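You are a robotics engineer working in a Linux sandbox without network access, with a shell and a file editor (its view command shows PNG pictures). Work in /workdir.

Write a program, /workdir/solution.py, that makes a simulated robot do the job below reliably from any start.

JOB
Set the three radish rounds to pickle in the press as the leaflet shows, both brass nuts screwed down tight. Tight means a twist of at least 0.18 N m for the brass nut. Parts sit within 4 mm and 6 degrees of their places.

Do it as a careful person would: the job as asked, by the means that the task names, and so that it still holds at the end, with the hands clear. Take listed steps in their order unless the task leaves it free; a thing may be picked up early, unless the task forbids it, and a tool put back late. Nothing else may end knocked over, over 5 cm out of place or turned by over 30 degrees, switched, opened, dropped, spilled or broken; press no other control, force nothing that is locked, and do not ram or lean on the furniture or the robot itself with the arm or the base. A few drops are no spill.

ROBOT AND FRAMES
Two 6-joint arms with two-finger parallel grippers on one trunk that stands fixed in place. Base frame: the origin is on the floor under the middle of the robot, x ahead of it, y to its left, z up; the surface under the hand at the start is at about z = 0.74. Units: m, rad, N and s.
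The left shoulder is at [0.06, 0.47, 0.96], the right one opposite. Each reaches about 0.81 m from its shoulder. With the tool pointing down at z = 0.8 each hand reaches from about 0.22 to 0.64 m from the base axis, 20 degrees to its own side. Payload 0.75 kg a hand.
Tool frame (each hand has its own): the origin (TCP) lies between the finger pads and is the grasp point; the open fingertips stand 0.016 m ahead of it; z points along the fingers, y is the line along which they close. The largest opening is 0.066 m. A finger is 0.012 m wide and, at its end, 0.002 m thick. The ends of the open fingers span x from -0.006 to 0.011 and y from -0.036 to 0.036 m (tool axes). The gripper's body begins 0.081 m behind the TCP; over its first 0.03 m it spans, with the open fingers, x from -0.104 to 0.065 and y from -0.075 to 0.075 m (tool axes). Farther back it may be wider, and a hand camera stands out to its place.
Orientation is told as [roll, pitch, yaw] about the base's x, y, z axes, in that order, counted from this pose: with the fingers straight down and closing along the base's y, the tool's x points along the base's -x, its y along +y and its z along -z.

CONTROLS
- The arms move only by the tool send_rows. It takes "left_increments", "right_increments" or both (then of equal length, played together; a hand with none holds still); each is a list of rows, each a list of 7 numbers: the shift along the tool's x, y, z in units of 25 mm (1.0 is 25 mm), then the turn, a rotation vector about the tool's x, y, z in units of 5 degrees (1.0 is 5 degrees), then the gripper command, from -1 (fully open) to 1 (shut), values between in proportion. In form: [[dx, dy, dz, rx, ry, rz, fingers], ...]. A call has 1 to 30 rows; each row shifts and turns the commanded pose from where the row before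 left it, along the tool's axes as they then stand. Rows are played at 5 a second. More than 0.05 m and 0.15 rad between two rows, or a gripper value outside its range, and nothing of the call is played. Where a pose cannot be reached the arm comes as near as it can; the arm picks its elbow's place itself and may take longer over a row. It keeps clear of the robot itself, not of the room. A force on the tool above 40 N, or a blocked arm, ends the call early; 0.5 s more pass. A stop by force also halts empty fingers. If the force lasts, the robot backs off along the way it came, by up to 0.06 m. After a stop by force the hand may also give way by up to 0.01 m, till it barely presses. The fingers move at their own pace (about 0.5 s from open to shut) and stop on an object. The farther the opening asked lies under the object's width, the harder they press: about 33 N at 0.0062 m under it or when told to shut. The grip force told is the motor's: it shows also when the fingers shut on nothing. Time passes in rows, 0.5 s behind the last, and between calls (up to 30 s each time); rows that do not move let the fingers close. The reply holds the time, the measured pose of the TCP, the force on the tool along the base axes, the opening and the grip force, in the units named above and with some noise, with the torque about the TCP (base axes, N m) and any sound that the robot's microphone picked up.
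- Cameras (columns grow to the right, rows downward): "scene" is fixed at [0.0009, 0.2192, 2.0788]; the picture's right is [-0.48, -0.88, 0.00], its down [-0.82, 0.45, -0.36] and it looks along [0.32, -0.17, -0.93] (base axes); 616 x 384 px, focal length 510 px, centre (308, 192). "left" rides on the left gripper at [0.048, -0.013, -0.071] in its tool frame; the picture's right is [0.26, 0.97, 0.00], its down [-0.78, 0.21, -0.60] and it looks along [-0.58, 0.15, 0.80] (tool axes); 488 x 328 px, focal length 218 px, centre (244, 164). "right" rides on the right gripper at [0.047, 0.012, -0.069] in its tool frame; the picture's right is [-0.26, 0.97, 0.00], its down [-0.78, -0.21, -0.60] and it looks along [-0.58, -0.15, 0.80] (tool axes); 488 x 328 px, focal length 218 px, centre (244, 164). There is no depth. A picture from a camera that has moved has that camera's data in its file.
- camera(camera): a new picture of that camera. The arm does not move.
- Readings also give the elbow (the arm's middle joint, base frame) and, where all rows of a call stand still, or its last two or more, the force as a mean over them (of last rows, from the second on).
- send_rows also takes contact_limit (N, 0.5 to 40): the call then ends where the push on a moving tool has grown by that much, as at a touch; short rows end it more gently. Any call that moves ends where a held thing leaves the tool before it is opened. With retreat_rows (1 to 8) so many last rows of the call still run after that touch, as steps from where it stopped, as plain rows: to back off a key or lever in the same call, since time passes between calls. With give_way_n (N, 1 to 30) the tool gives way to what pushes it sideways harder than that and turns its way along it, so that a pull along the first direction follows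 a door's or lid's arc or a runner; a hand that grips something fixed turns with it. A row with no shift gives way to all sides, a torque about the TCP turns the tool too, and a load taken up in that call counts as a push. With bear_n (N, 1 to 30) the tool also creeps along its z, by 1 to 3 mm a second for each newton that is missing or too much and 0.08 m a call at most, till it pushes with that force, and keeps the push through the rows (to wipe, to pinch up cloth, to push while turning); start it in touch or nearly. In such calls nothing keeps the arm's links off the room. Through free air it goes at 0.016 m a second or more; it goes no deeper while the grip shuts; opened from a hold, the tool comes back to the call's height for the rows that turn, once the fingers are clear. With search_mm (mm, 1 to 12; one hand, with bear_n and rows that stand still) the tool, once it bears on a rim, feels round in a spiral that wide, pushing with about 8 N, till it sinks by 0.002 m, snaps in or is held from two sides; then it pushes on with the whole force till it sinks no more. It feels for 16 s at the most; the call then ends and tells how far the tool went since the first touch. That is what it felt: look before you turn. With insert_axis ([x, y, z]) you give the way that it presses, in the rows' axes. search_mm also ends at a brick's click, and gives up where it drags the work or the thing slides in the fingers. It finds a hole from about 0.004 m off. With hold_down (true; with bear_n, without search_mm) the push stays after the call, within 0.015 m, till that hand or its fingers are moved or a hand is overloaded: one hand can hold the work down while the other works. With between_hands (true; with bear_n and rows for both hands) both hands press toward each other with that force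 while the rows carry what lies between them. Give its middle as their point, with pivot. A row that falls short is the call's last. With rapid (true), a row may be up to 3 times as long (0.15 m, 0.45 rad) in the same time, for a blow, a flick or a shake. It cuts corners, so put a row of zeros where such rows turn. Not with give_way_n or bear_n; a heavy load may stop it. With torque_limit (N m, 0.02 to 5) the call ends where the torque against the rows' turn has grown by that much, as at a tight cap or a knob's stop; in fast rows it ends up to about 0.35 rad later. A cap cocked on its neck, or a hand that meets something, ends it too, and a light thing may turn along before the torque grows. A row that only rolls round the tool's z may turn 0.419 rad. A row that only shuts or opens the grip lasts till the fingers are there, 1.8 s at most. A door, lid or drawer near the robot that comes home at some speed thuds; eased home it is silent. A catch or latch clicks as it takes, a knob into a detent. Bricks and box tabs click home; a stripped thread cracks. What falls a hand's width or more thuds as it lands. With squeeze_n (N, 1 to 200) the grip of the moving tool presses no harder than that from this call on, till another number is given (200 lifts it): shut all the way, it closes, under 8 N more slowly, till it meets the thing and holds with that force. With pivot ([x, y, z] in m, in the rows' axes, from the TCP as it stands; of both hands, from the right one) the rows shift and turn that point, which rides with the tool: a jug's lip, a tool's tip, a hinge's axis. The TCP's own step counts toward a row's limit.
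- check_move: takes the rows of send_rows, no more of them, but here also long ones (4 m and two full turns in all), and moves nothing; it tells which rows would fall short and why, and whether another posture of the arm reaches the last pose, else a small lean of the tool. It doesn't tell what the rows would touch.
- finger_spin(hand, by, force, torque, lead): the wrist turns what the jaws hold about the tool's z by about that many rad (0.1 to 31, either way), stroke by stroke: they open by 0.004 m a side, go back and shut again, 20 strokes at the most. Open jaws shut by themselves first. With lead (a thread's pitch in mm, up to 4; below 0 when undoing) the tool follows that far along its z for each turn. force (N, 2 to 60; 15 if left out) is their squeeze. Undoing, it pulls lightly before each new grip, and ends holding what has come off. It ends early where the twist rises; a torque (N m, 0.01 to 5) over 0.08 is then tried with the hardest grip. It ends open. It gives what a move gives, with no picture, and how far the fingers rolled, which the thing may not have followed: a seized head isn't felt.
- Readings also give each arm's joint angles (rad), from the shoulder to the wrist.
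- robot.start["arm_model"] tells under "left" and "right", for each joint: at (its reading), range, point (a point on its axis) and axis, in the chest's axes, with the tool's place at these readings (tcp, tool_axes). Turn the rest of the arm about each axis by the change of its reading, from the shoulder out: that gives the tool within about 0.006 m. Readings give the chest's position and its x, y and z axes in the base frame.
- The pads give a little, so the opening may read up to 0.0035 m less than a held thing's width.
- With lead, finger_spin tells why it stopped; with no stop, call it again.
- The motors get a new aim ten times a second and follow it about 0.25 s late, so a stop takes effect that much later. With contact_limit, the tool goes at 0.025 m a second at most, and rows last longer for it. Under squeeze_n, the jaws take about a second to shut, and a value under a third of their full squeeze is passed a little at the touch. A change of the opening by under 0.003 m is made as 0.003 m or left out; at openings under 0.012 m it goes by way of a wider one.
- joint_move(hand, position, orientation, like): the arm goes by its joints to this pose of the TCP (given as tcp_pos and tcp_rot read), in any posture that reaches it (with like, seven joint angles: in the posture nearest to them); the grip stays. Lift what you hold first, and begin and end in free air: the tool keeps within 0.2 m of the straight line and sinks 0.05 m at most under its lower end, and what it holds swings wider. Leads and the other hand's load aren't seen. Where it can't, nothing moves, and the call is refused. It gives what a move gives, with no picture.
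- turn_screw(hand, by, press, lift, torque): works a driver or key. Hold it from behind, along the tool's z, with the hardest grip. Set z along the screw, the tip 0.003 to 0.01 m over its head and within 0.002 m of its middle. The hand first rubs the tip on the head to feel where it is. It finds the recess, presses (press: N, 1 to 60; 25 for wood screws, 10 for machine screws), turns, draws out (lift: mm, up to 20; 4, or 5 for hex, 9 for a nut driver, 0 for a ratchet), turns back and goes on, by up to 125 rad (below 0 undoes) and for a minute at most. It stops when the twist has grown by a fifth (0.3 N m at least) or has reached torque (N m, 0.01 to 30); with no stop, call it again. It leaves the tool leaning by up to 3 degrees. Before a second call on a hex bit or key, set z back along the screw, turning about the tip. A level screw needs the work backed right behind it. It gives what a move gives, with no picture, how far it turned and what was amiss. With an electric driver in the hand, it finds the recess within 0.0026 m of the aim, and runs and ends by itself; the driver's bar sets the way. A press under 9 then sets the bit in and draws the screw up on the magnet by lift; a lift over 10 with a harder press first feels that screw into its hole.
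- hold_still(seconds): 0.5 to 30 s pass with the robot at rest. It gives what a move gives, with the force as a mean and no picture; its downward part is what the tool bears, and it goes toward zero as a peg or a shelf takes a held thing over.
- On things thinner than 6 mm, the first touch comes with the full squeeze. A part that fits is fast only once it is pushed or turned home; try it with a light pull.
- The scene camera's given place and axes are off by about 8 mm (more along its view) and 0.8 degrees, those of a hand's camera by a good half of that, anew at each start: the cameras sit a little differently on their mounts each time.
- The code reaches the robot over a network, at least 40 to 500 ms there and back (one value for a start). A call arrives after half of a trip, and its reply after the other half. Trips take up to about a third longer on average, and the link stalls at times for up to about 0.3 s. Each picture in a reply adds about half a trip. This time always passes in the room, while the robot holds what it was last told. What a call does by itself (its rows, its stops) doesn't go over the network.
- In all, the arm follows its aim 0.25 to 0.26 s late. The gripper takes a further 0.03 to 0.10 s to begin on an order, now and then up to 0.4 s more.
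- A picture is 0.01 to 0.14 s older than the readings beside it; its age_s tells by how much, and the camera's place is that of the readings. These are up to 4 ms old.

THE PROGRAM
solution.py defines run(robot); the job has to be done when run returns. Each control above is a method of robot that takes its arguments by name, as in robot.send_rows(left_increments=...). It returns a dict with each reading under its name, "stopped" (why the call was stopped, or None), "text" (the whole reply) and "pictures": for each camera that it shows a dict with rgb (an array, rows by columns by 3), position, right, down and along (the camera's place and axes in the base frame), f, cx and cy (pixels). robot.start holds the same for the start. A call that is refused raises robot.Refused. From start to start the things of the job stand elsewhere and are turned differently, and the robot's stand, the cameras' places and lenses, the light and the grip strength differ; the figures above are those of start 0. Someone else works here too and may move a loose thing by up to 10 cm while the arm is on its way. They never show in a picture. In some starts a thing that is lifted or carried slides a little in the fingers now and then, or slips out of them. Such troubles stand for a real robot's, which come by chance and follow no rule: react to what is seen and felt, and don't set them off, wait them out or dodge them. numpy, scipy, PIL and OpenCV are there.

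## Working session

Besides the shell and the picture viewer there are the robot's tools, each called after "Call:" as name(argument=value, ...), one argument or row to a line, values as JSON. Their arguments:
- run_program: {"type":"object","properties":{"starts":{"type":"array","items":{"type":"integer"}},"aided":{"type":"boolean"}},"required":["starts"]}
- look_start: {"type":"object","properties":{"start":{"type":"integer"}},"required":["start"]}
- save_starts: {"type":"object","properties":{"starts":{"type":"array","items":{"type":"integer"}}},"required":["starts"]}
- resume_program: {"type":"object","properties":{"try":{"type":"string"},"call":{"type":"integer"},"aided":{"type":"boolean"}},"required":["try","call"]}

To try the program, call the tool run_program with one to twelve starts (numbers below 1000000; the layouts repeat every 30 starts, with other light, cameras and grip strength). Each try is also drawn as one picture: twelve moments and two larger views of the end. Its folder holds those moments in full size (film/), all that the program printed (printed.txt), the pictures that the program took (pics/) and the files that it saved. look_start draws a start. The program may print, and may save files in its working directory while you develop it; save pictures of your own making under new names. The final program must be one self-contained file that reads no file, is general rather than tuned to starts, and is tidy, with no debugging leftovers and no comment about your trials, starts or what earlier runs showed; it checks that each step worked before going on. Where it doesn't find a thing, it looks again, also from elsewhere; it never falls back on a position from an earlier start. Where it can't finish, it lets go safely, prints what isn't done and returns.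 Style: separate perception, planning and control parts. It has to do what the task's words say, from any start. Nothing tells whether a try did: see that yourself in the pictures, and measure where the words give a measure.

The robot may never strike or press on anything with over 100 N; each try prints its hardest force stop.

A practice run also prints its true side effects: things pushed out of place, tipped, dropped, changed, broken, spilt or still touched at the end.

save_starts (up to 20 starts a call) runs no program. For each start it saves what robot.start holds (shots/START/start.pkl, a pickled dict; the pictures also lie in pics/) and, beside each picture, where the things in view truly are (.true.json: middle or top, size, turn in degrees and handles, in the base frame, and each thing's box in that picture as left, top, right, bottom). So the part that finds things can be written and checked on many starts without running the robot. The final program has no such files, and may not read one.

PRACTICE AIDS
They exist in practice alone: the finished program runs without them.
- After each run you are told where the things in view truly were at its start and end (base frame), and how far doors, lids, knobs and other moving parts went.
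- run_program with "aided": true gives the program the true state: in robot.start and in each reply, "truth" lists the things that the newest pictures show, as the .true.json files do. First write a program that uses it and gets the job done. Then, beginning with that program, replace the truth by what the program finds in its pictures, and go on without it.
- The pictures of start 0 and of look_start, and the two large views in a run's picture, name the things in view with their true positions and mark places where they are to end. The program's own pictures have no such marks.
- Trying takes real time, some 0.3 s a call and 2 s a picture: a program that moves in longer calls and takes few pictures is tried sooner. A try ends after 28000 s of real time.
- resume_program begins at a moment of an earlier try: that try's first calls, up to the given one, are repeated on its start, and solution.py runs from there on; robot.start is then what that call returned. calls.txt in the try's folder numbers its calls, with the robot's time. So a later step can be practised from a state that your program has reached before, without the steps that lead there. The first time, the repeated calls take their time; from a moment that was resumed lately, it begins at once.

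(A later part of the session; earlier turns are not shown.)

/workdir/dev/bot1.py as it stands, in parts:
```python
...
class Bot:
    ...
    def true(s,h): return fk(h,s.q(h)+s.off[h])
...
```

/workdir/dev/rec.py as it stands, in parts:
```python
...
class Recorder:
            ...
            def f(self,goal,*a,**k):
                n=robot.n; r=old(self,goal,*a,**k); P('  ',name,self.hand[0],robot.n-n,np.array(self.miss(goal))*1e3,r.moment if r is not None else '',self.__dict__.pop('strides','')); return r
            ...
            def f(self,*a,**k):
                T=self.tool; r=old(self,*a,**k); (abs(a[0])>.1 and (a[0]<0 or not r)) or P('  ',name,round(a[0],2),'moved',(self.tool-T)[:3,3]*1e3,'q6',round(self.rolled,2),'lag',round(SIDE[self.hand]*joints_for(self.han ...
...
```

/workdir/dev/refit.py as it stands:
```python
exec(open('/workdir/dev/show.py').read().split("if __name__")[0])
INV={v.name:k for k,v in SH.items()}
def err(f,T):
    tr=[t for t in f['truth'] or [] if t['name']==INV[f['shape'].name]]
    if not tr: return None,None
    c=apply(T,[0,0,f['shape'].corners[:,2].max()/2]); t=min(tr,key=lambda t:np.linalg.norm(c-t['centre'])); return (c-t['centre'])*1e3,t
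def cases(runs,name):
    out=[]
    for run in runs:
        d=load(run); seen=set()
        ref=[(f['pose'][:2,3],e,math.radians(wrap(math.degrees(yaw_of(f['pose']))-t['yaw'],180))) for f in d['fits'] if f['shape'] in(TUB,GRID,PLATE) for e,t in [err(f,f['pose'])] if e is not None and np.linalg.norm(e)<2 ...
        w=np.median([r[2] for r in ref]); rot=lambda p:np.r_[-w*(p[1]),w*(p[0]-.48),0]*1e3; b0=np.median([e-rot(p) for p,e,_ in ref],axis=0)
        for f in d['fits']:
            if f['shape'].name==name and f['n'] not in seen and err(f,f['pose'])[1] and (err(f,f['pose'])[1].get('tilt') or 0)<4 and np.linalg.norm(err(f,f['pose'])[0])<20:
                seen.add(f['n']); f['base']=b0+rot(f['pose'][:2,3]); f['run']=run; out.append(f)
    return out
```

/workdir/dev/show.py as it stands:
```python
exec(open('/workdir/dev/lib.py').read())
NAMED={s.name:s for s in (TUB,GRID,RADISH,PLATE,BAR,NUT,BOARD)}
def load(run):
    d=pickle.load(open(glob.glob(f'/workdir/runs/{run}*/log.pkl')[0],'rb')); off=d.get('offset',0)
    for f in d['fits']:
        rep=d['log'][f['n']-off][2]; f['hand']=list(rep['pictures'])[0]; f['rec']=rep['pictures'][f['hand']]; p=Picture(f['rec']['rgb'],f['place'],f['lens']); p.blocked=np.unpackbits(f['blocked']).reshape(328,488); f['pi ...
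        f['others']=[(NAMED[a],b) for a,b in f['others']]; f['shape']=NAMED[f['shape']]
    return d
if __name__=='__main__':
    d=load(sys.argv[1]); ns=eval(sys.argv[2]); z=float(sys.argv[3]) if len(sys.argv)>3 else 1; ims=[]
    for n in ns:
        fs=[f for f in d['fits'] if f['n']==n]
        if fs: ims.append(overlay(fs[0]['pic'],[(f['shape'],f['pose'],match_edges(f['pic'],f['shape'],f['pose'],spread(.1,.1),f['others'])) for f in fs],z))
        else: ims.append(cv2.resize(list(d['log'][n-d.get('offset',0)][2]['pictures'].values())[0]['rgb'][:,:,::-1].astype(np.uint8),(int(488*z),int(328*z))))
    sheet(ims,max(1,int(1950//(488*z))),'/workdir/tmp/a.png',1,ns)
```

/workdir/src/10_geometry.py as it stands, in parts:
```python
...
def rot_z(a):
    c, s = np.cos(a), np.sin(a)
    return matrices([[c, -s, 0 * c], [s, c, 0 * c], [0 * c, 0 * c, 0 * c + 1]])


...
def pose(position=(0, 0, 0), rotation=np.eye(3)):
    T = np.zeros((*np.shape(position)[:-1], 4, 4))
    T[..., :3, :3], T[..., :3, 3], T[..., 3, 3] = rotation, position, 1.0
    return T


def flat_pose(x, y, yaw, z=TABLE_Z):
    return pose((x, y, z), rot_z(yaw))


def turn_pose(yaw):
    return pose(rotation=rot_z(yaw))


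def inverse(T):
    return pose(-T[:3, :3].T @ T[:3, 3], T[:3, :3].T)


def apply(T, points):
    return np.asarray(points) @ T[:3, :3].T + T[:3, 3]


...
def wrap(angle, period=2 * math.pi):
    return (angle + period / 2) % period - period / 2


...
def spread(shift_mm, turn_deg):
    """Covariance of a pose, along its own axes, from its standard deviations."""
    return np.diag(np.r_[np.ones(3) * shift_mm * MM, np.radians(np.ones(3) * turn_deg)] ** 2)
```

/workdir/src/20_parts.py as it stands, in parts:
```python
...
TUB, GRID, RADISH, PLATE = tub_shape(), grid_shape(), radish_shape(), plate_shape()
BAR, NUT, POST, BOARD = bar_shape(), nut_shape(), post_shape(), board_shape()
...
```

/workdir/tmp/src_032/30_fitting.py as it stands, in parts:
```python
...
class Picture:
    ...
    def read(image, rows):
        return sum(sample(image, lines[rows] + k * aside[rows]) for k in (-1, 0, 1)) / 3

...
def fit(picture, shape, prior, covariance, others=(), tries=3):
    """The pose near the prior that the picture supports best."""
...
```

View /workdir/tmp/a.png

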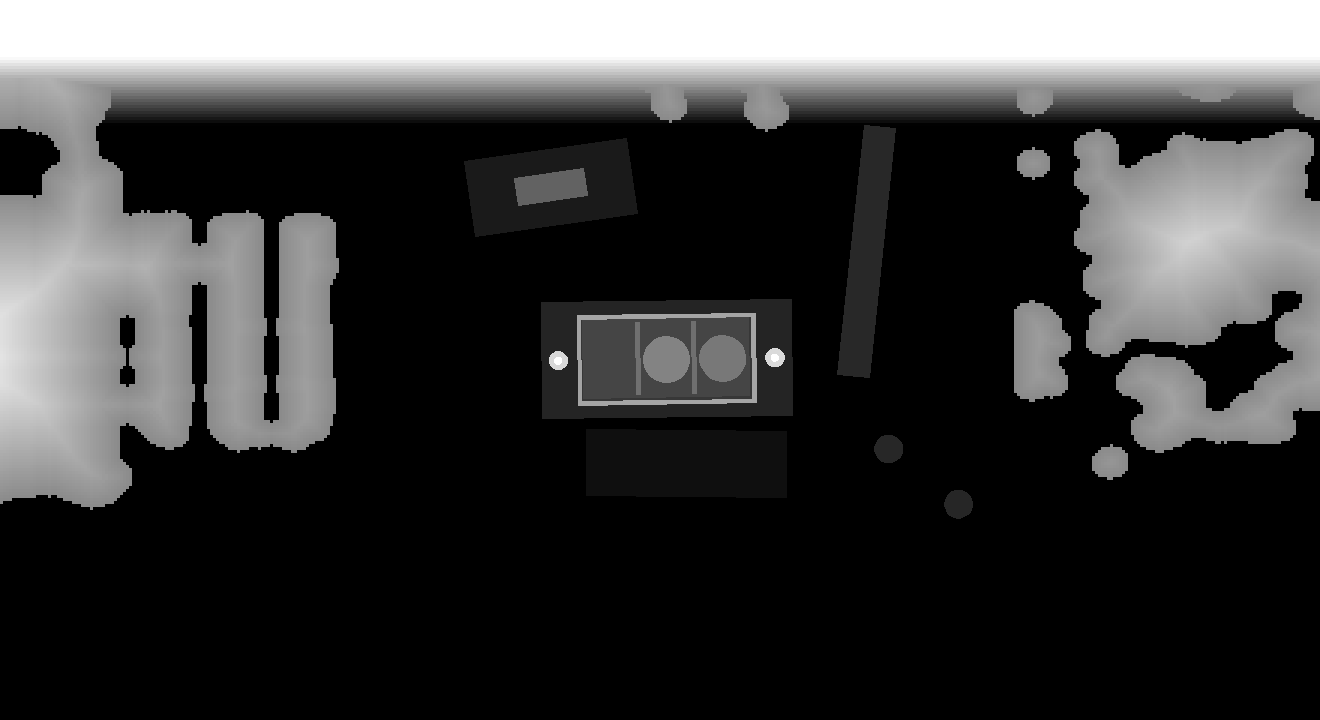

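```bash
cd /workdir; cat > tmp/q.py <<'E'
exec(open('/workdir/dev/refit.py').read())
import re
rng=np.random.default_rng(0)
R={}
for run in ['035_start0','035_start3','035_start5','035_start8','034_start2','032_start1','032_start2']:
    d=load(run)
    for l in open(glob.glob(f'/workdir/runs/{run}*')[0]+'/dev.txt'):
        m=re.match(r'\[(\d+) \d+s\]\s+SEAT est',l)
        if not m: continue
        fs=[f for f in d['fits'] if f['n']==int(m[1])]
        if len(fs)<2 or fs[0]['shape'] is not TUB or fs[1]['shape'] in (NUT,BAR): continue
        tub=fs[0]['pose']; tub=tub@turn_pose(math.pi*(tub[1,0]<0)); f=fs[1]; sh=f['shape']
        tt=[t for t in f['truth'] if t['name']=='press tub'][0]; y=math.radians(tt['yaw']); y+=math.pi*(math.sin(y)<0); V=inverse(flat_pose(*tt['centre'][:2],y))
        e,t=err(f,f['pose']); true=apply(V,t['centre']); true[2]={GRID:.022,RADISH:.027,PLATE:.049}[sh]
        yaw=wrap(math.radians(t['yaw'])-y,math.pi)
        out=[]
        for k in range(2):
            prior=tub@pose(true+np.r_[rng.normal(size=2)*.0015,0],rot_z(yaw))
            s=fit(f['pic'],sh,prior,spread(np.array([2,2,.2]),np.array([.05,.05,1.])),f['others'])
            out.append((*((inverse(tub)@s.pose)[:3,3]-true)*1e3,s.support))
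        R.setdefault(sh.name,[]).append((run[-6:],m[1],np.array(out)))
for k,v in R.items():
    a=np.vstack([x[2] for x in v]); print(k,len(v),'rms',np.sqrt((a[:,:3]**2).mean(0)),'max',np.abs(a[:,:3]).max(0),'support min',np.sort(a[:,3])[:4])
    for x in sorted(v,key=lambda x:-np.linalg.norm(x[2][:,:2],axis=1).max())[:5]: print('   ',x[0],x[1],x[2].round(1).tolist())
E
python tmp/q.py
```

```text
grid 7 rms [0.76 0.36 0.31] max [1.18 0.56 0.73] support min [0.7  0.7  0.73 0.73]
    start2 152 [[1.2, -0.2, -0.2, 0.8], [1.2, -0.2, -0.2, 0.8]]
    start0 109 [[1.0, -0.1, -0.2, 0.9], [1.0, -0.1, -0.1, 0.9]]
    start2 226 [[0.9, 0.5, -0.2, 0.7], [0.9, 0.4, -0.2, 0.7]]
    start8 113 [[0.5, -0.4, 0.2, 0.8], [0.5, -0.6, 0.2, 0.8]]
    start1 108 [[0.5, -0.5, 0.1, 0.7], [0.4, -0.5, 0.1, 0.7]]
radish round 21 rms [0.67 0.51 0.15] max [1.67 1.3  0.21] support min [0.86 0.93 0.95 0.95]
    start0 215 [[1.1, -1.3, 0.2, 1.0], [1.1, -1.3, 0.1, 1.0]]
    start5 201 [[1.7, 0.3, 0.2, 1.0], [1.7, 0.3, 0.2, 1.0]]
    start2 297 [[1.0, -0.1, 0.1, 1.0], [1.0, -0.1, 0.1, 1.0]]
    start8 291 [[-0.2, -0.9, 0.1, 1.0], [-0.2, -0.9, 0.1, 1.0]]
    start1 188 [[0.7, -0.6, 0.1, 1.1], [0.7, -0.6, 0.1, 1.1]]
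plate 16 rms [2.11 1.05 0.31] max [5.37 3.17 0.73] support min [0.51 0.52 0.52 0.54]
    start3 968 [[-2.8, 3.2, 0.3, 0.5], [-4.9, 2.8, 0.5, 0.6]]
    start5 476 [[5.3, 1.2, 0.0, 0.5], [5.4, 0.8, -0.0, 0.6]]
    start3 355 [[-3.8, 0.4, -0.3, 1.0], [-3.6, 0.4, -0.3, 1.0]]
    start1 336 [[2.3, 1.2, -0.5, 0.9], [2.4, 1.1, -0.5, 0.9]]
    start3 930 [[-1.8, 0.4, -0.4, 0.9], [-1.8, 0.5, -0.4, 0.9]]
```

```bash
cd /workdir && wc -l src/* && cat src/70_job* src/62_fitting_in*
```

```text
    16 src/00_head.py
   108 src/10_geometry.py
   174 src/20_parts.py
    90 src/21_robot.py
   237 src/30_fitting.py
   131 src/31_calibration.py
   268 src/32_survey.py
    67 src/40_poses.py
   121 src/41_room.py
    69 src/42_grips.py
   298 src/43_planner.py
   209 src/50_arm.py
   129 src/60_bench.py
   130 src/61_skills.py
   189 src/62_fitting_in.py
    78 src/70_job.py
  2314 total


# ======================================================================================
# The job
# ======================================================================================

class Job:
    FITTINGS = {GRID: put_in_tub, RADISH: put_in_tub, PLATE: put_in_tub, BAR: put_on_posts, NUT: screw_on}

    def __init__(self, robot):
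        self.bench = Bench(robot)
        self.world = self.bench.world
        self.planner = Planner(self.world, self.bench.models)

    def perform(self, move):
        bench = self.bench
        if isinstance(move, Slide):
            slide(bench, move)
        elif isinstance(move, Centring):
            centre(bench, move)
        elif isinstance(move, Drag):
            drag(bench, move)
        elif move.seat is None:
            put_down(bench, pick(bench, move), move.target)
        else:
            local = inverse(self.world.tub.pose) @ move.target
            self.FITTINGS[move.seat.shape](bench, pick(bench, move), move.seat, local)

    def free_hands(self):
        """Go up into free air, put down what is still held, and park."""
        bench = self.bench
        for hand, arm in bench.arms.items():
            if hand not in bench.parked:
                back_off(bench, arm)
                if arm.load:
                    put_down(bench, arm, self.planner.rest_for(arm))
        bench.park(*SIDE)

    def recover(self, why):
        for _ in range(4):
            print(f"Starting the step afresh: {why}.")
            for hand in set(SIDE) - self.bench.parked:
                self.planner.mishaps[hand].append(self.bench.arms[hand].tool)
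            try:
                self.free_hands()
                return self.bench.survey()
            except Setback as setback:
                why = setback
        raise why

    def fill(self, seat):
        for _ in range(24):
            if seat.name not in (other.name for other in open_seats(self.world)):
                return
            move = self.world.tub.pose is not None and self.planner.next_move(seat)
            try:
                if not move:
                    raise Setback(f"no way is seen to get {seat.name}")
                self.perform(move)
            except Setback as why:
                self.recover(why)
        raise Setback("a step has failed too often")

    def do(self):
        try:
            self.bench.calibrate()
            self.bench.survey()
            for seat in SEATS:
                self.fill(seat)
            print("The press is loaded and both nuts are tight.")
        except Setback as why:
            print(f"Stopping, since {why}. Not done: {'; '.join(s.name for s in open_seats(self.world))}.")
        with contextlib.suppress(Setback):
            self.free_hands()


def run(robot):
    Job(robot).do()


# ======================================================================================
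# Control: putting parts in their seats
# ======================================================================================

STUD_TIP, THREAD_LENGTH = 0.012, 0.008  # above a seated nut: the stud's tip, and its first thread
STROKE = 1.5 * math.pi
TIGHT = 0.18
TIPPING = 0.18  # a moment about a level axis beyond this is not the joints' friction


def seated(bench, arm, local):
    """The pose of the tool at which its load has this pose along the tub's axes."""
    return bench.world.tub.pose @ local @ inverse(arm.hold)


def line_up(bench, arm, local, height, focus):
    """Hold the load so high over its pose along the tub's axes, by sight."""
    bench.look(arm, bench.world.tub, raised(seated(bench, arm, local), height), focus)
    bench.travel(arm, raised(seated(bench, arm, local), height + 0.004))
    for _ in range(2):
        bench.look_again(arm, bench.world.tub, 0.5)
        arm.settle(raised(seated(bench, arm, local), height), 0.001, turn=0.007)


def lower_in(bench, arm, seat, local):
    """Down to just over the seat. A part that catches is lifted, and shifted away from that side."""
    tub, offset = bench.world.tub, np.zeros(3)
    for corner in itertools.islice(itertools.cycle(circle(2, 4)[0] @ rot_z(math.pi / 4)), 7):
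        goal = seated(bench, arm, shifted(local, offset))
        contact = (arm.descend(raised(goal, seat.entry - 0.004), 0.004, TIPPING)
                   or arm.descend(raised(goal, 0.008), tipping=TIPPING))
        if not contact or contact.tool[2, 3] < goal[2, 3] + 0.006:
            return
        away = np.cross(contact.moment, UP) @ tub.pose[:3, :3]
        away = np.sign(away) * (np.abs(away) > 0.09)
        offset = np.clip(0.6 * offset + 0.0011 * (away if away.any() else corner), -0.002, 0.002)
        rise(arm, 0.007)
        bench.look_again(arm, tub, 0.5)
        goal = seated(bench, arm, shifted(local, offset))
        arm.settle(raised(goal, min(arm.miss(goal)[1], seat.entry + 0.007)), 0.001, turn=0.007)
    raise Setback(f"the {arm.load.shape.name} does not go in")


def touch_down(bench, arm, local):
    """The last millimetres; the touch pushes the tool aside, which is made good before letting go."""
    bench.picture(arm)
    goal = seated(bench, arm, local)
    arm.settle(raised(goal, arm.miss(goal)[1]), 0.001, 0.01, rounds=3)
    height = arm.land(goal, 0.004)
    if height > 0.006:
        raise Setback(f"the {arm.load.shape.name} does not go right down")
    arm.settle(raised(goal, height + 0.001), 0.0012, 0.003, rounds=4)


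def leave(bench, arm, seat, gap):
    """Let go of the load in its seat."""
    thing = arm.load
    depth = release(arm, gap)
    thing.seat = inverse(bench.world.tub.pose) @ thing.pose
    thing.attempts += 1
    rise(arm, depth + seat.entry + 0.01)
    if thing.shape is NUT:
        thing.seat = seat.pose
    else:
        bench.inspect(arm, thing, arm.tool, spread(2, 2 if thing.shape.symmetry else 0.2))


def centre(bench, plan):
    """Slide a round that lies in the tub, but off its seat, to the middle of the bay."""
    thing, arm, tub = plan.thing, bench.use(plan.hand), bench.world.tub
    offset = plan.press[:3, 3] - thing.position
    bench.inspect(arm, thing, raised(plan.press, 0.045), spread(5, 0.2))
    if not fills(thing, plan.seat):
        thing.attempts += 1
        press = pose(thing.position + offset, plan.press[:3, :3])
        bench.travel(arm, raised(press, 0.03))
        rub(arm, thing, press, (tub.pose @ plan.seat.pose - thing.pose)[:3, 3] * [1, 1, 0])
        bench.world.lay_flat(thing)
        thing.seat = inverse(tub.pose) @ thing.pose
        bench.inspect(arm, thing, arm.tool, spread(4, 0.2))


def put_in_tub(bench, arm, seat, local):
    line_up(bench, arm, local, seat.entry + 0.007, local)
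    lower_in(bench, arm, seat, local)
    touch_down(bench, arm, local)
    leave(bench, arm, seat, 0.005)


def probes(step, rings):
    """Offsets to try in turn: none at first, then round ever wider rings."""
    yield from (np.zeros(3), np.zeros(3))
    for ring in range(1, rings + 1):
        yield from circle(2 * ring * step, 6 * ring)[0]


def hole_heights(bench, arm):
    """How far the two holes of the held bar stand above the tops of the studs, by sight."""
    bench.picture(arm, widths=(1.0, 2.5))
    bar = inverse(bench.world.tub.pose) @ arm.load.pose
    return [(bar @ post)[2, 3] - TUB.size[2] for post in POST_PLACES]


def put_on_posts(bench, arm, seat, local):
    """The bar is tipped a little, so that the hole between the fingers takes its stud first."""
    tub, hole = bench.world.tub, POST_PLACES[0]

    def goal(tip=0.0, swing=0.0):
        turn = pose(rotation=rot_z(swing) @ rot_y(-tip))
        return tub.pose @ local @ hole @ turn @ inverse(hole) @ inverse(arm.hold)

    line_up(bench, arm, inverse(tub.pose) @ goal(0.025) @ arm.hold, seat.entry + 0.005,
            raised(local @ hole, seat.entry))
    for offset in probes(0.002, 2):
        arm.settle(raised(shifted(goal(0.025), offset), seat.entry + 0.005), 0.001, turn=0.005)
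        arm.descend(raised(shifted(goal(0.025), offset), seat.entry - 0.013), stride=0.006)
        if hole_heights(bench, arm)[0] < -0.005:
            break
        rise(arm, 0.008)
    else:
        raise Setback("the bar does not go on the first post")
    bench.world.place(tub, shifted(tub.pose, (arm.load.pose @ hole - tub.pose @ local @ hole)[:3, 3] * [1, 1, 0]))
    for swing in (0, 0, 1, -1, 2, -2, 3, -3):
        arm.descend(raised(goal(0.0, 0.009 * swing), seat.entry - 0.013), stride=0.004)
        arm.push(raised(goal(0.0, 0.009 * swing), seat.entry - 0.013), 0.003)
        if hole_heights(bench, arm)[1] < -0.005:
            break
        arm.settle(raised(goal(0.05, 0.009 * swing), seat.entry - 0.008), 0.002, turn=0.005)
    else:
        raise Setback("the bar does not go on the second post")
    arm.land(goal(), 0.006)
    leave(bench, arm, seat, 0.014)


def find_stud(arm, goal):
    """Tap round the goal till the nut sinks onto the tip of its stud."""
    heights = []
    for offset in [*probes(0.003, 2), np.zeros(3)]:
        arm.settle(raised(shifted(goal, offset), STUD_TIP + 0.004), 0.001, 0.002)
        heights.append(arm.land(shifted(goal, offset), 0.005, beyond=0))
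        if 0.003 < heights[-1] < max(max(heights) - 0.003, THREAD_LENGTH + 0.001):
            return
        rise(arm, 0.008)
    raise Setback("the nut does not go on its stud")


def regrip(arm, axis, squeeze, on_pad=0.0):
    """Let go of the nut, turn the hand back and take hold again, so far along the pads."""
    arm.set_fingers(GRIPS[NUT].width + 0.012)
    arm.roll(-STROKE / 2 - arm.rolled)
    goal = pose(axis, tool_turn(yaw_of(arm.tool) + math.pi)) @ pose((-on_pad, 0, 0))
    arm.settle(goal, 0.0015, 0.0015, rounds=4)
    arm.set_fingers(0.0, squeeze_n=squeeze)
    if abs(arm.opening - GRIPS[NUT].width) > 0.004:
        raise Setback("the nut is not between the fingers")


def wring(arm):
    """Turn in small steps till the pads slip; tells the twist that the nut has held against."""
    start, twists, held = arm.tool, [], 0.0
    while len(twists) < 14 and held < 1.8 * TIGHT and arm.miss(start)[0] < 0.003:
        arm.roll(0.025)
        twists.append(arm.moment[2])
        held = max(held, sum(twists[-3:]) / 3)
    return held


def run_down(arm, level):
    """Spin the nut with a grip that slips before the tub would turn, then tighten it."""
    axis, twists = np.r_[arm.tool[:2, 3], level], []
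    for _ in range(18):
        if arm.roll(STROKE / 2 - arm.rolled, pace=0.17, torque_limit=0.1):
            regrip(arm, axis, 200, PINCH[0])
            twists.append(wring(arm))
            if max(twists) > (1.8 - 0.2 * len(twists)) * TIGHT and twists[-1] > TIGHT:
                return
        else:
            axis[:2] = (axis[:2] + arm.tool[:2, 3]) / 2
        regrip(arm, axis, 15)
    raise Setback("the nut does not get tight")


def screw_on(bench, arm, seat, local):
    line_up(bench, arm, local, STUD_TIP + 0.005, raised(local, seat.entry))
    find_stud(arm, seated(bench, arm, local))
    run_down(arm, arm.tool[2, 3] - THREAD_LENGTH + 0.002)
    leave(bench, arm, seat, 0.012)
```

```bash
cd /workdir && cat src/60_bench* src/61_skills*
```

```text
# ======================================================================================
# Control: moving about the table and looking at it
# ======================================================================================

class Bench:
    """Both arms, of which one works at a time, and what the cameras tell of the table."""

    # Swing and lean (degrees) and distance of the views from which an arm is calibrated.
    CALIBRATION_VIEWS = ((90, 45, 0.42), (-60, 45, 0.42), (-80, 15, 0.25), (110, 15, 0.25))
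    # Places on a hand's own side, and its swing, from which the table is searched.
    SCAN_VIEWS = ((0.45, 0.3, 0), (0.58, 0.08, -60), (0.58, 0.08, 90), (0.35, 0.08, 0))

    def __init__(self, robot):
        self.robot, self.world = robot, World()
        self.arms = {hand: Arm(robot, hand) for hand in SIDE}
        self.models = {hand: arm.model for hand, arm in self.arms.items()}
        self.parked, self.correction = set(), np.eye(4)

    def travel(self, arm, goal):
        arm.follow(route(arm.model, Terrain(self.world, arm.load), moving_points(arm), arm.tool,
                         within_reach(arm.model, goal), 0.025 if arm.load else 0.04))

    def park(self, *hands):
        for hand in sorted(set(hands) - self.parked):
            if self.world.clutter is not None:
                self.travel(self.arms[hand], park_pose(hand))
            self.arms[hand].jump(park_pose(hand))
            self.parked.add(hand)

    def use(self, hand):
        self.park(*(other for other in SIDE if other != hand))
        self.parked.discard(hand)
        return self.arms[hand]

    def overview(self):
        self.park(*SIDE)
        return self.robot.camera(camera="scene")["pictures"]["scene"]

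    def _calibrate(self, swung):
        """One round of views; tells whether they showed enough, with the tub standing still."""
        world, record = self.world, self.overview()
        world.tub.pose = None
        world.search(scene_picture(record), [world.tub])
        self.scan([world.tub])
        if world.tub.pose is None:
            return False
        calibration = Calibration(self.models, world.tub.pose)
        for hand in SIDE:
            arm, shots = self.use(hand), []
            for swing, lean, distance in self.CALIBRATION_VIEWS:
                shots.append(self.glance(arm, world.tub.position + 0.04 * UP, swing + swung, lean, distance))
            if not calibration.add_fingers(shots) or sum(calibration.add(shot, TUB, 0.55) for shot in shots) < 3:
                return False
        self.correction, later = (scene_correction(r, world.tub.pose, calibration.tub)
                                  for r in (record, self.overview()))
        world.place(world.tub, calibration.tub)
        return np.abs(apply((later - self.correction) @ calibration.tub, TUB.corners))[:, :2].max() < 0.005

    def calibrate(self):
        if not any(self._calibrate(swung) for swung in (0, -15, 15, -30)):
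            raise Setback("the cameras do not show the tub well enough")

    def glance(self, arm, point, swing, lean, distance):
        """A shot of a point from well above all that stands on the table."""
        view = view_pose(arm.hand, point, *np.radians([swing, lean]), distance)
        arm.follow(joint_path(arm.true_joints, joints_for(arm.hand, within_reach(arm.model, view)), 0.04))
        return arm.shoot()

    def scan(self, wanted):
        """Search with the hands' cameras for those things that have no pose yet."""
        for hand, (ahead, aside, swing) in itertools.product(SIDE, self.SCAN_VIEWS):
            if any(thing.pose is None for thing in wanted):
                arm = self.use(hand)
                shot = self.glance(arm, np.array([ahead, -aside * SIDE[hand], TABLE_Z]), swing, 25, 0.36)
                self.world.search(arm.model.picture(shot), wanted)
        self.park(*SIDE)

    def survey(self):
        """Find everything that is not yet in the tub afresh."""
        world, picture = self.world, scene_picture(self.overview(), self.correction)
        world.renew(picture)
        self.scan(world.missing())
        world.chart(picture)

    def picture(self, arm, widths=(0.25, 1.0, 2.5)):
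        """A picture from the hand; what the hand holds is placed in it."""
        picture = arm.model.picture(arm.shoot())
        if arm.load:
            tool, thing = picture.place @ inverse(arm.model.mount), arm.load
            sighting = fit_in_hand(picture, thing.shape, tool, arm.hold, widths)
            if sighting.support < 0.3:
                raise Setback(f"the {thing.shape.name} has shifted in the fingers")
            thing.pose, arm.hold = sighting.pose, inverse(tool) @ sighting.pose
        return picture

    def locate(self, picture, thing, doubt):
        """Correct the pose of a thing that lies about where it is expected."""
        sighting = fit(picture, thing.shape, thing.pose, doubt, self.world.others(thing))
        if sighting.support < 0.5 or sighting.count < 12:
            raise Setback(f"the {thing.shape.name} is not where it was")
        self.world.place(thing, sighting.pose)

    def look(self, arm, thing, near, focus=np.eye(4)):
        """Find a thing from the place round this tool pose that shows it best; returns the picture."""
        self.world.lay_flat(thing)
        self.travel(arm, vantage(self.world, arm, thing, near, focus))
        picture = self.picture(arm)
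        self.locate(picture, thing, resting_doubt(thing.shape, 6, 4))
        return picture

    def inspect(self, arm, thing, near, doubt):
        """Measure, with an empty hand, where a thing lies in the tub; unseen, it counts as loose."""
        world, tub = self.world, self.world.tub
        arm.set_fingers(FULL_OPENING)
        picture = self.look(arm, tub, near, inverse(tub.pose) @ thing.pose)
        if len(telling_edges(picture, thing.shape, thing.pose, world.others(thing))) < 30:
            self.travel(arm, vantage(world, arm, thing, near, np.eye(4)))
            picture = self.picture(arm)
        thing.seat = None
        self.locate(picture, thing, doubt)
        thing.seat = inverse(tub.pose) @ thing.pose

    def look_again(self, arm, thing, shift_mm=1.5):
        """Refine a pose that was just found, if enough of the thing shows from here."""
        picture = self.picture(arm)
        if len(telling_edges(picture, thing.shape, thing.pose, self.world.others(thing))) >= 25:
            self.locate(picture, thing, (shift_mm / 1.5) ** 2 * resting_doubt(thing.shape, 1.5, 0.6))


# ======================================================================================
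# Control: carrying, sliding and drawing things
# ======================================================================================

def approach(bench, arm, thing, local, clearance):
    """Bring the open hand over its pose along the thing's axes, by sight; returns that pose."""
    arm.set_fingers(FULL_OPENING)
    bench.look(arm, thing, raised(upright(thing.pose) @ local, clearance))
    hover = within_reach(arm.model, raised(upright(thing.pose) @ local, clearance))
    bench.travel(arm, hover)
    arm.settle(hover, 0.003, 0.005, 0.03)
    bench.look_again(arm, thing)
    return upright(thing.pose) @ local


def grasp(arm, goal, grips, opening):
    """Go down round the thing and close on it."""
    arm.set_fingers(opening)
    arm.settle(raised(goal, arm.miss(goal)[1]), 0.002, 0.005)
    arm.descend(goal, stride=0.012)
    if arm.miss(goal)[1] > 0.008:
        raise Setback("the fingers came down on something")
    arm.set_fingers(0.0, squeeze_n=grips.squeeze)
    if abs(arm.opening - grips.width) > 0.005:
        raise Setback("the fingers did not close on the part")


def rise(arm, height):
    """Straight up, as far as the reach allows; a push that the arm has built up is let go first."""
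    arm.relax()
    arm.move(within_reach(arm.model, raised(arm.tool, height)), 0.01)


def back_off(bench, arm):
    """Up into free air, and find out whether the load is still there."""
    rise(arm, 0.06)
    if arm.load and arm.opening < 0.4 * GRIPS[arm.load.shape].width:
        lost, arm.load = arm.load, None
        lost.pose = arm.tool @ arm.hold
        bench.world.lay_flat(lost)
    if not arm.load:
        arm.set_fingers(FULL_OPENING)


def depth_of(shape, grip):
    """How far the fingertips reach below the thing's top."""
    return shape.size[2] - apply(grip, [0, 0, FINGERTIP])[2] + 0.004


def pick(bench, carry):
    thing, arm = carry.thing, bench.use(carry.hand)
    thing.pose = thing.pose @ carry.turn
    goal = approach(bench, arm, thing, carry.grip, depth_of(thing.shape, carry.grip) + 0.012)
    grasp(arm, goal, GRIPS[thing.shape], carry.opening)
    arm.load, arm.hold, thing.seat = thing, inverse(arm.tool) @ thing.pose, None
    arm.hold[1, 3] = inverse(carry.grip)[1, 3]
    rise(arm, 0.025)
    bench.picture(arm, widths=(1.0, 2.5))
    return arm


def release(arm, gap):
    """Open a little; tells how far the fingers have to rise to be clear of the thing."""
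    thing, depth = arm.load, depth_of(arm.load.shape, inverse(arm.hold))
    thing.pose, arm.load = arm.tool @ arm.hold, None
    arm.set_fingers(GRIPS[thing.shape].width + gap)
    return depth


def put_down(bench, arm, target):
    thing = arm.load
    bench.travel(arm, raised(target @ inverse(arm.hold), 0.03))
    bench.picture(arm)
    goal = target @ inverse(arm.hold)
    arm.move(raised(goal, 0.012))
    if arm.land(goal, 0.006, beyond=0.016) > 0.011:
        raise Setback(f"something lies where the {thing.shape.name} is to be put down")
    rise(arm, release(arm, 0.014) + 0.03)
    arm.set_fingers(FULL_OPENING)
    thing.stopovers += 1
    bench.world.lay_flat(thing)
    bench.locate(bench.picture(arm), thing, resting_doubt(thing.shape, 4, 3))


def haul(arm, start, shift):
    """Draw something along; the aim leads by as much as friction needs."""
    goal, aim = shifted(start, shift), start
    near = min(0.003, 0.2 * np.linalg.norm(shift))
    for _ in range(6):
        rest = (goal - arm.tool)[:3, 3] * [1, 1, 0]
        if rest @ unit(shift) < near or np.linalg.norm((aim - arm.tool)[:2, 3]) > 0.06:
            break
        arm.push(shifted(aim, rest), 0.008, aim)
        aim = shifted(aim, rest)
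    arm.relax()


def rub(arm, thing, press, shift):
    """Press shut fingertips on the thing and take it along."""
    arm.set_fingers(0.0, squeeze_n=200)
    press = raised(press, arm.land(press, 0.008, beyond=0.016))
    arm.push(raised(press, -0.011))
    haul(arm, raised(press, -0.011), shift)
    thing.pose = shifted(thing.pose, (arm.tool - press)[:3, 3] * [1, 1, 0])
    rise(arm, 0.05)


def slide(bench, plan):
    thing, arm = plan.thing, bench.use(plan.hand)
    rub(arm, thing, approach(bench, arm, thing, inverse(upright(thing.pose)) @ plan.press, 0.02), plan.shift)
    bench.survey()


def drag(bench, plan):
    """Take the tub by a post and draw it along."""
    tub, arm = bench.world.tub, bench.use(plan.hand)
    local = plan.post @ plan.grip
    goal = approach(bench, arm, tub, local, depth_of(TUB, local) + 0.012)
    grasp(arm, goal, GRIPS[POST], GRIPS[POST].width + 0.016)
    start = arm.tool
    haul(arm, start, plan.shift)
    post = (tub.pose @ plan.post + arm.tool - start)[:2, 3]
    along = unit(post - (tub.pose @ inverse(plan.post))[:2, 3]) * np.sign(plan.post[0, 3])
    bench.world.place(tub, flat_pose(*(post - along * plan.post[0, 3]), math.atan2(*along[::-1])))
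    arm.set_fingers(GRIPS[POST].width + 0.016)
    rise(arm, depth_of(TUB, local) + 0.03)
    arm.set_fingers(FULL_OPENING)
    bench.locate(bench.picture(arm), tub, resting_doubt(TUB, 8, 5))
```

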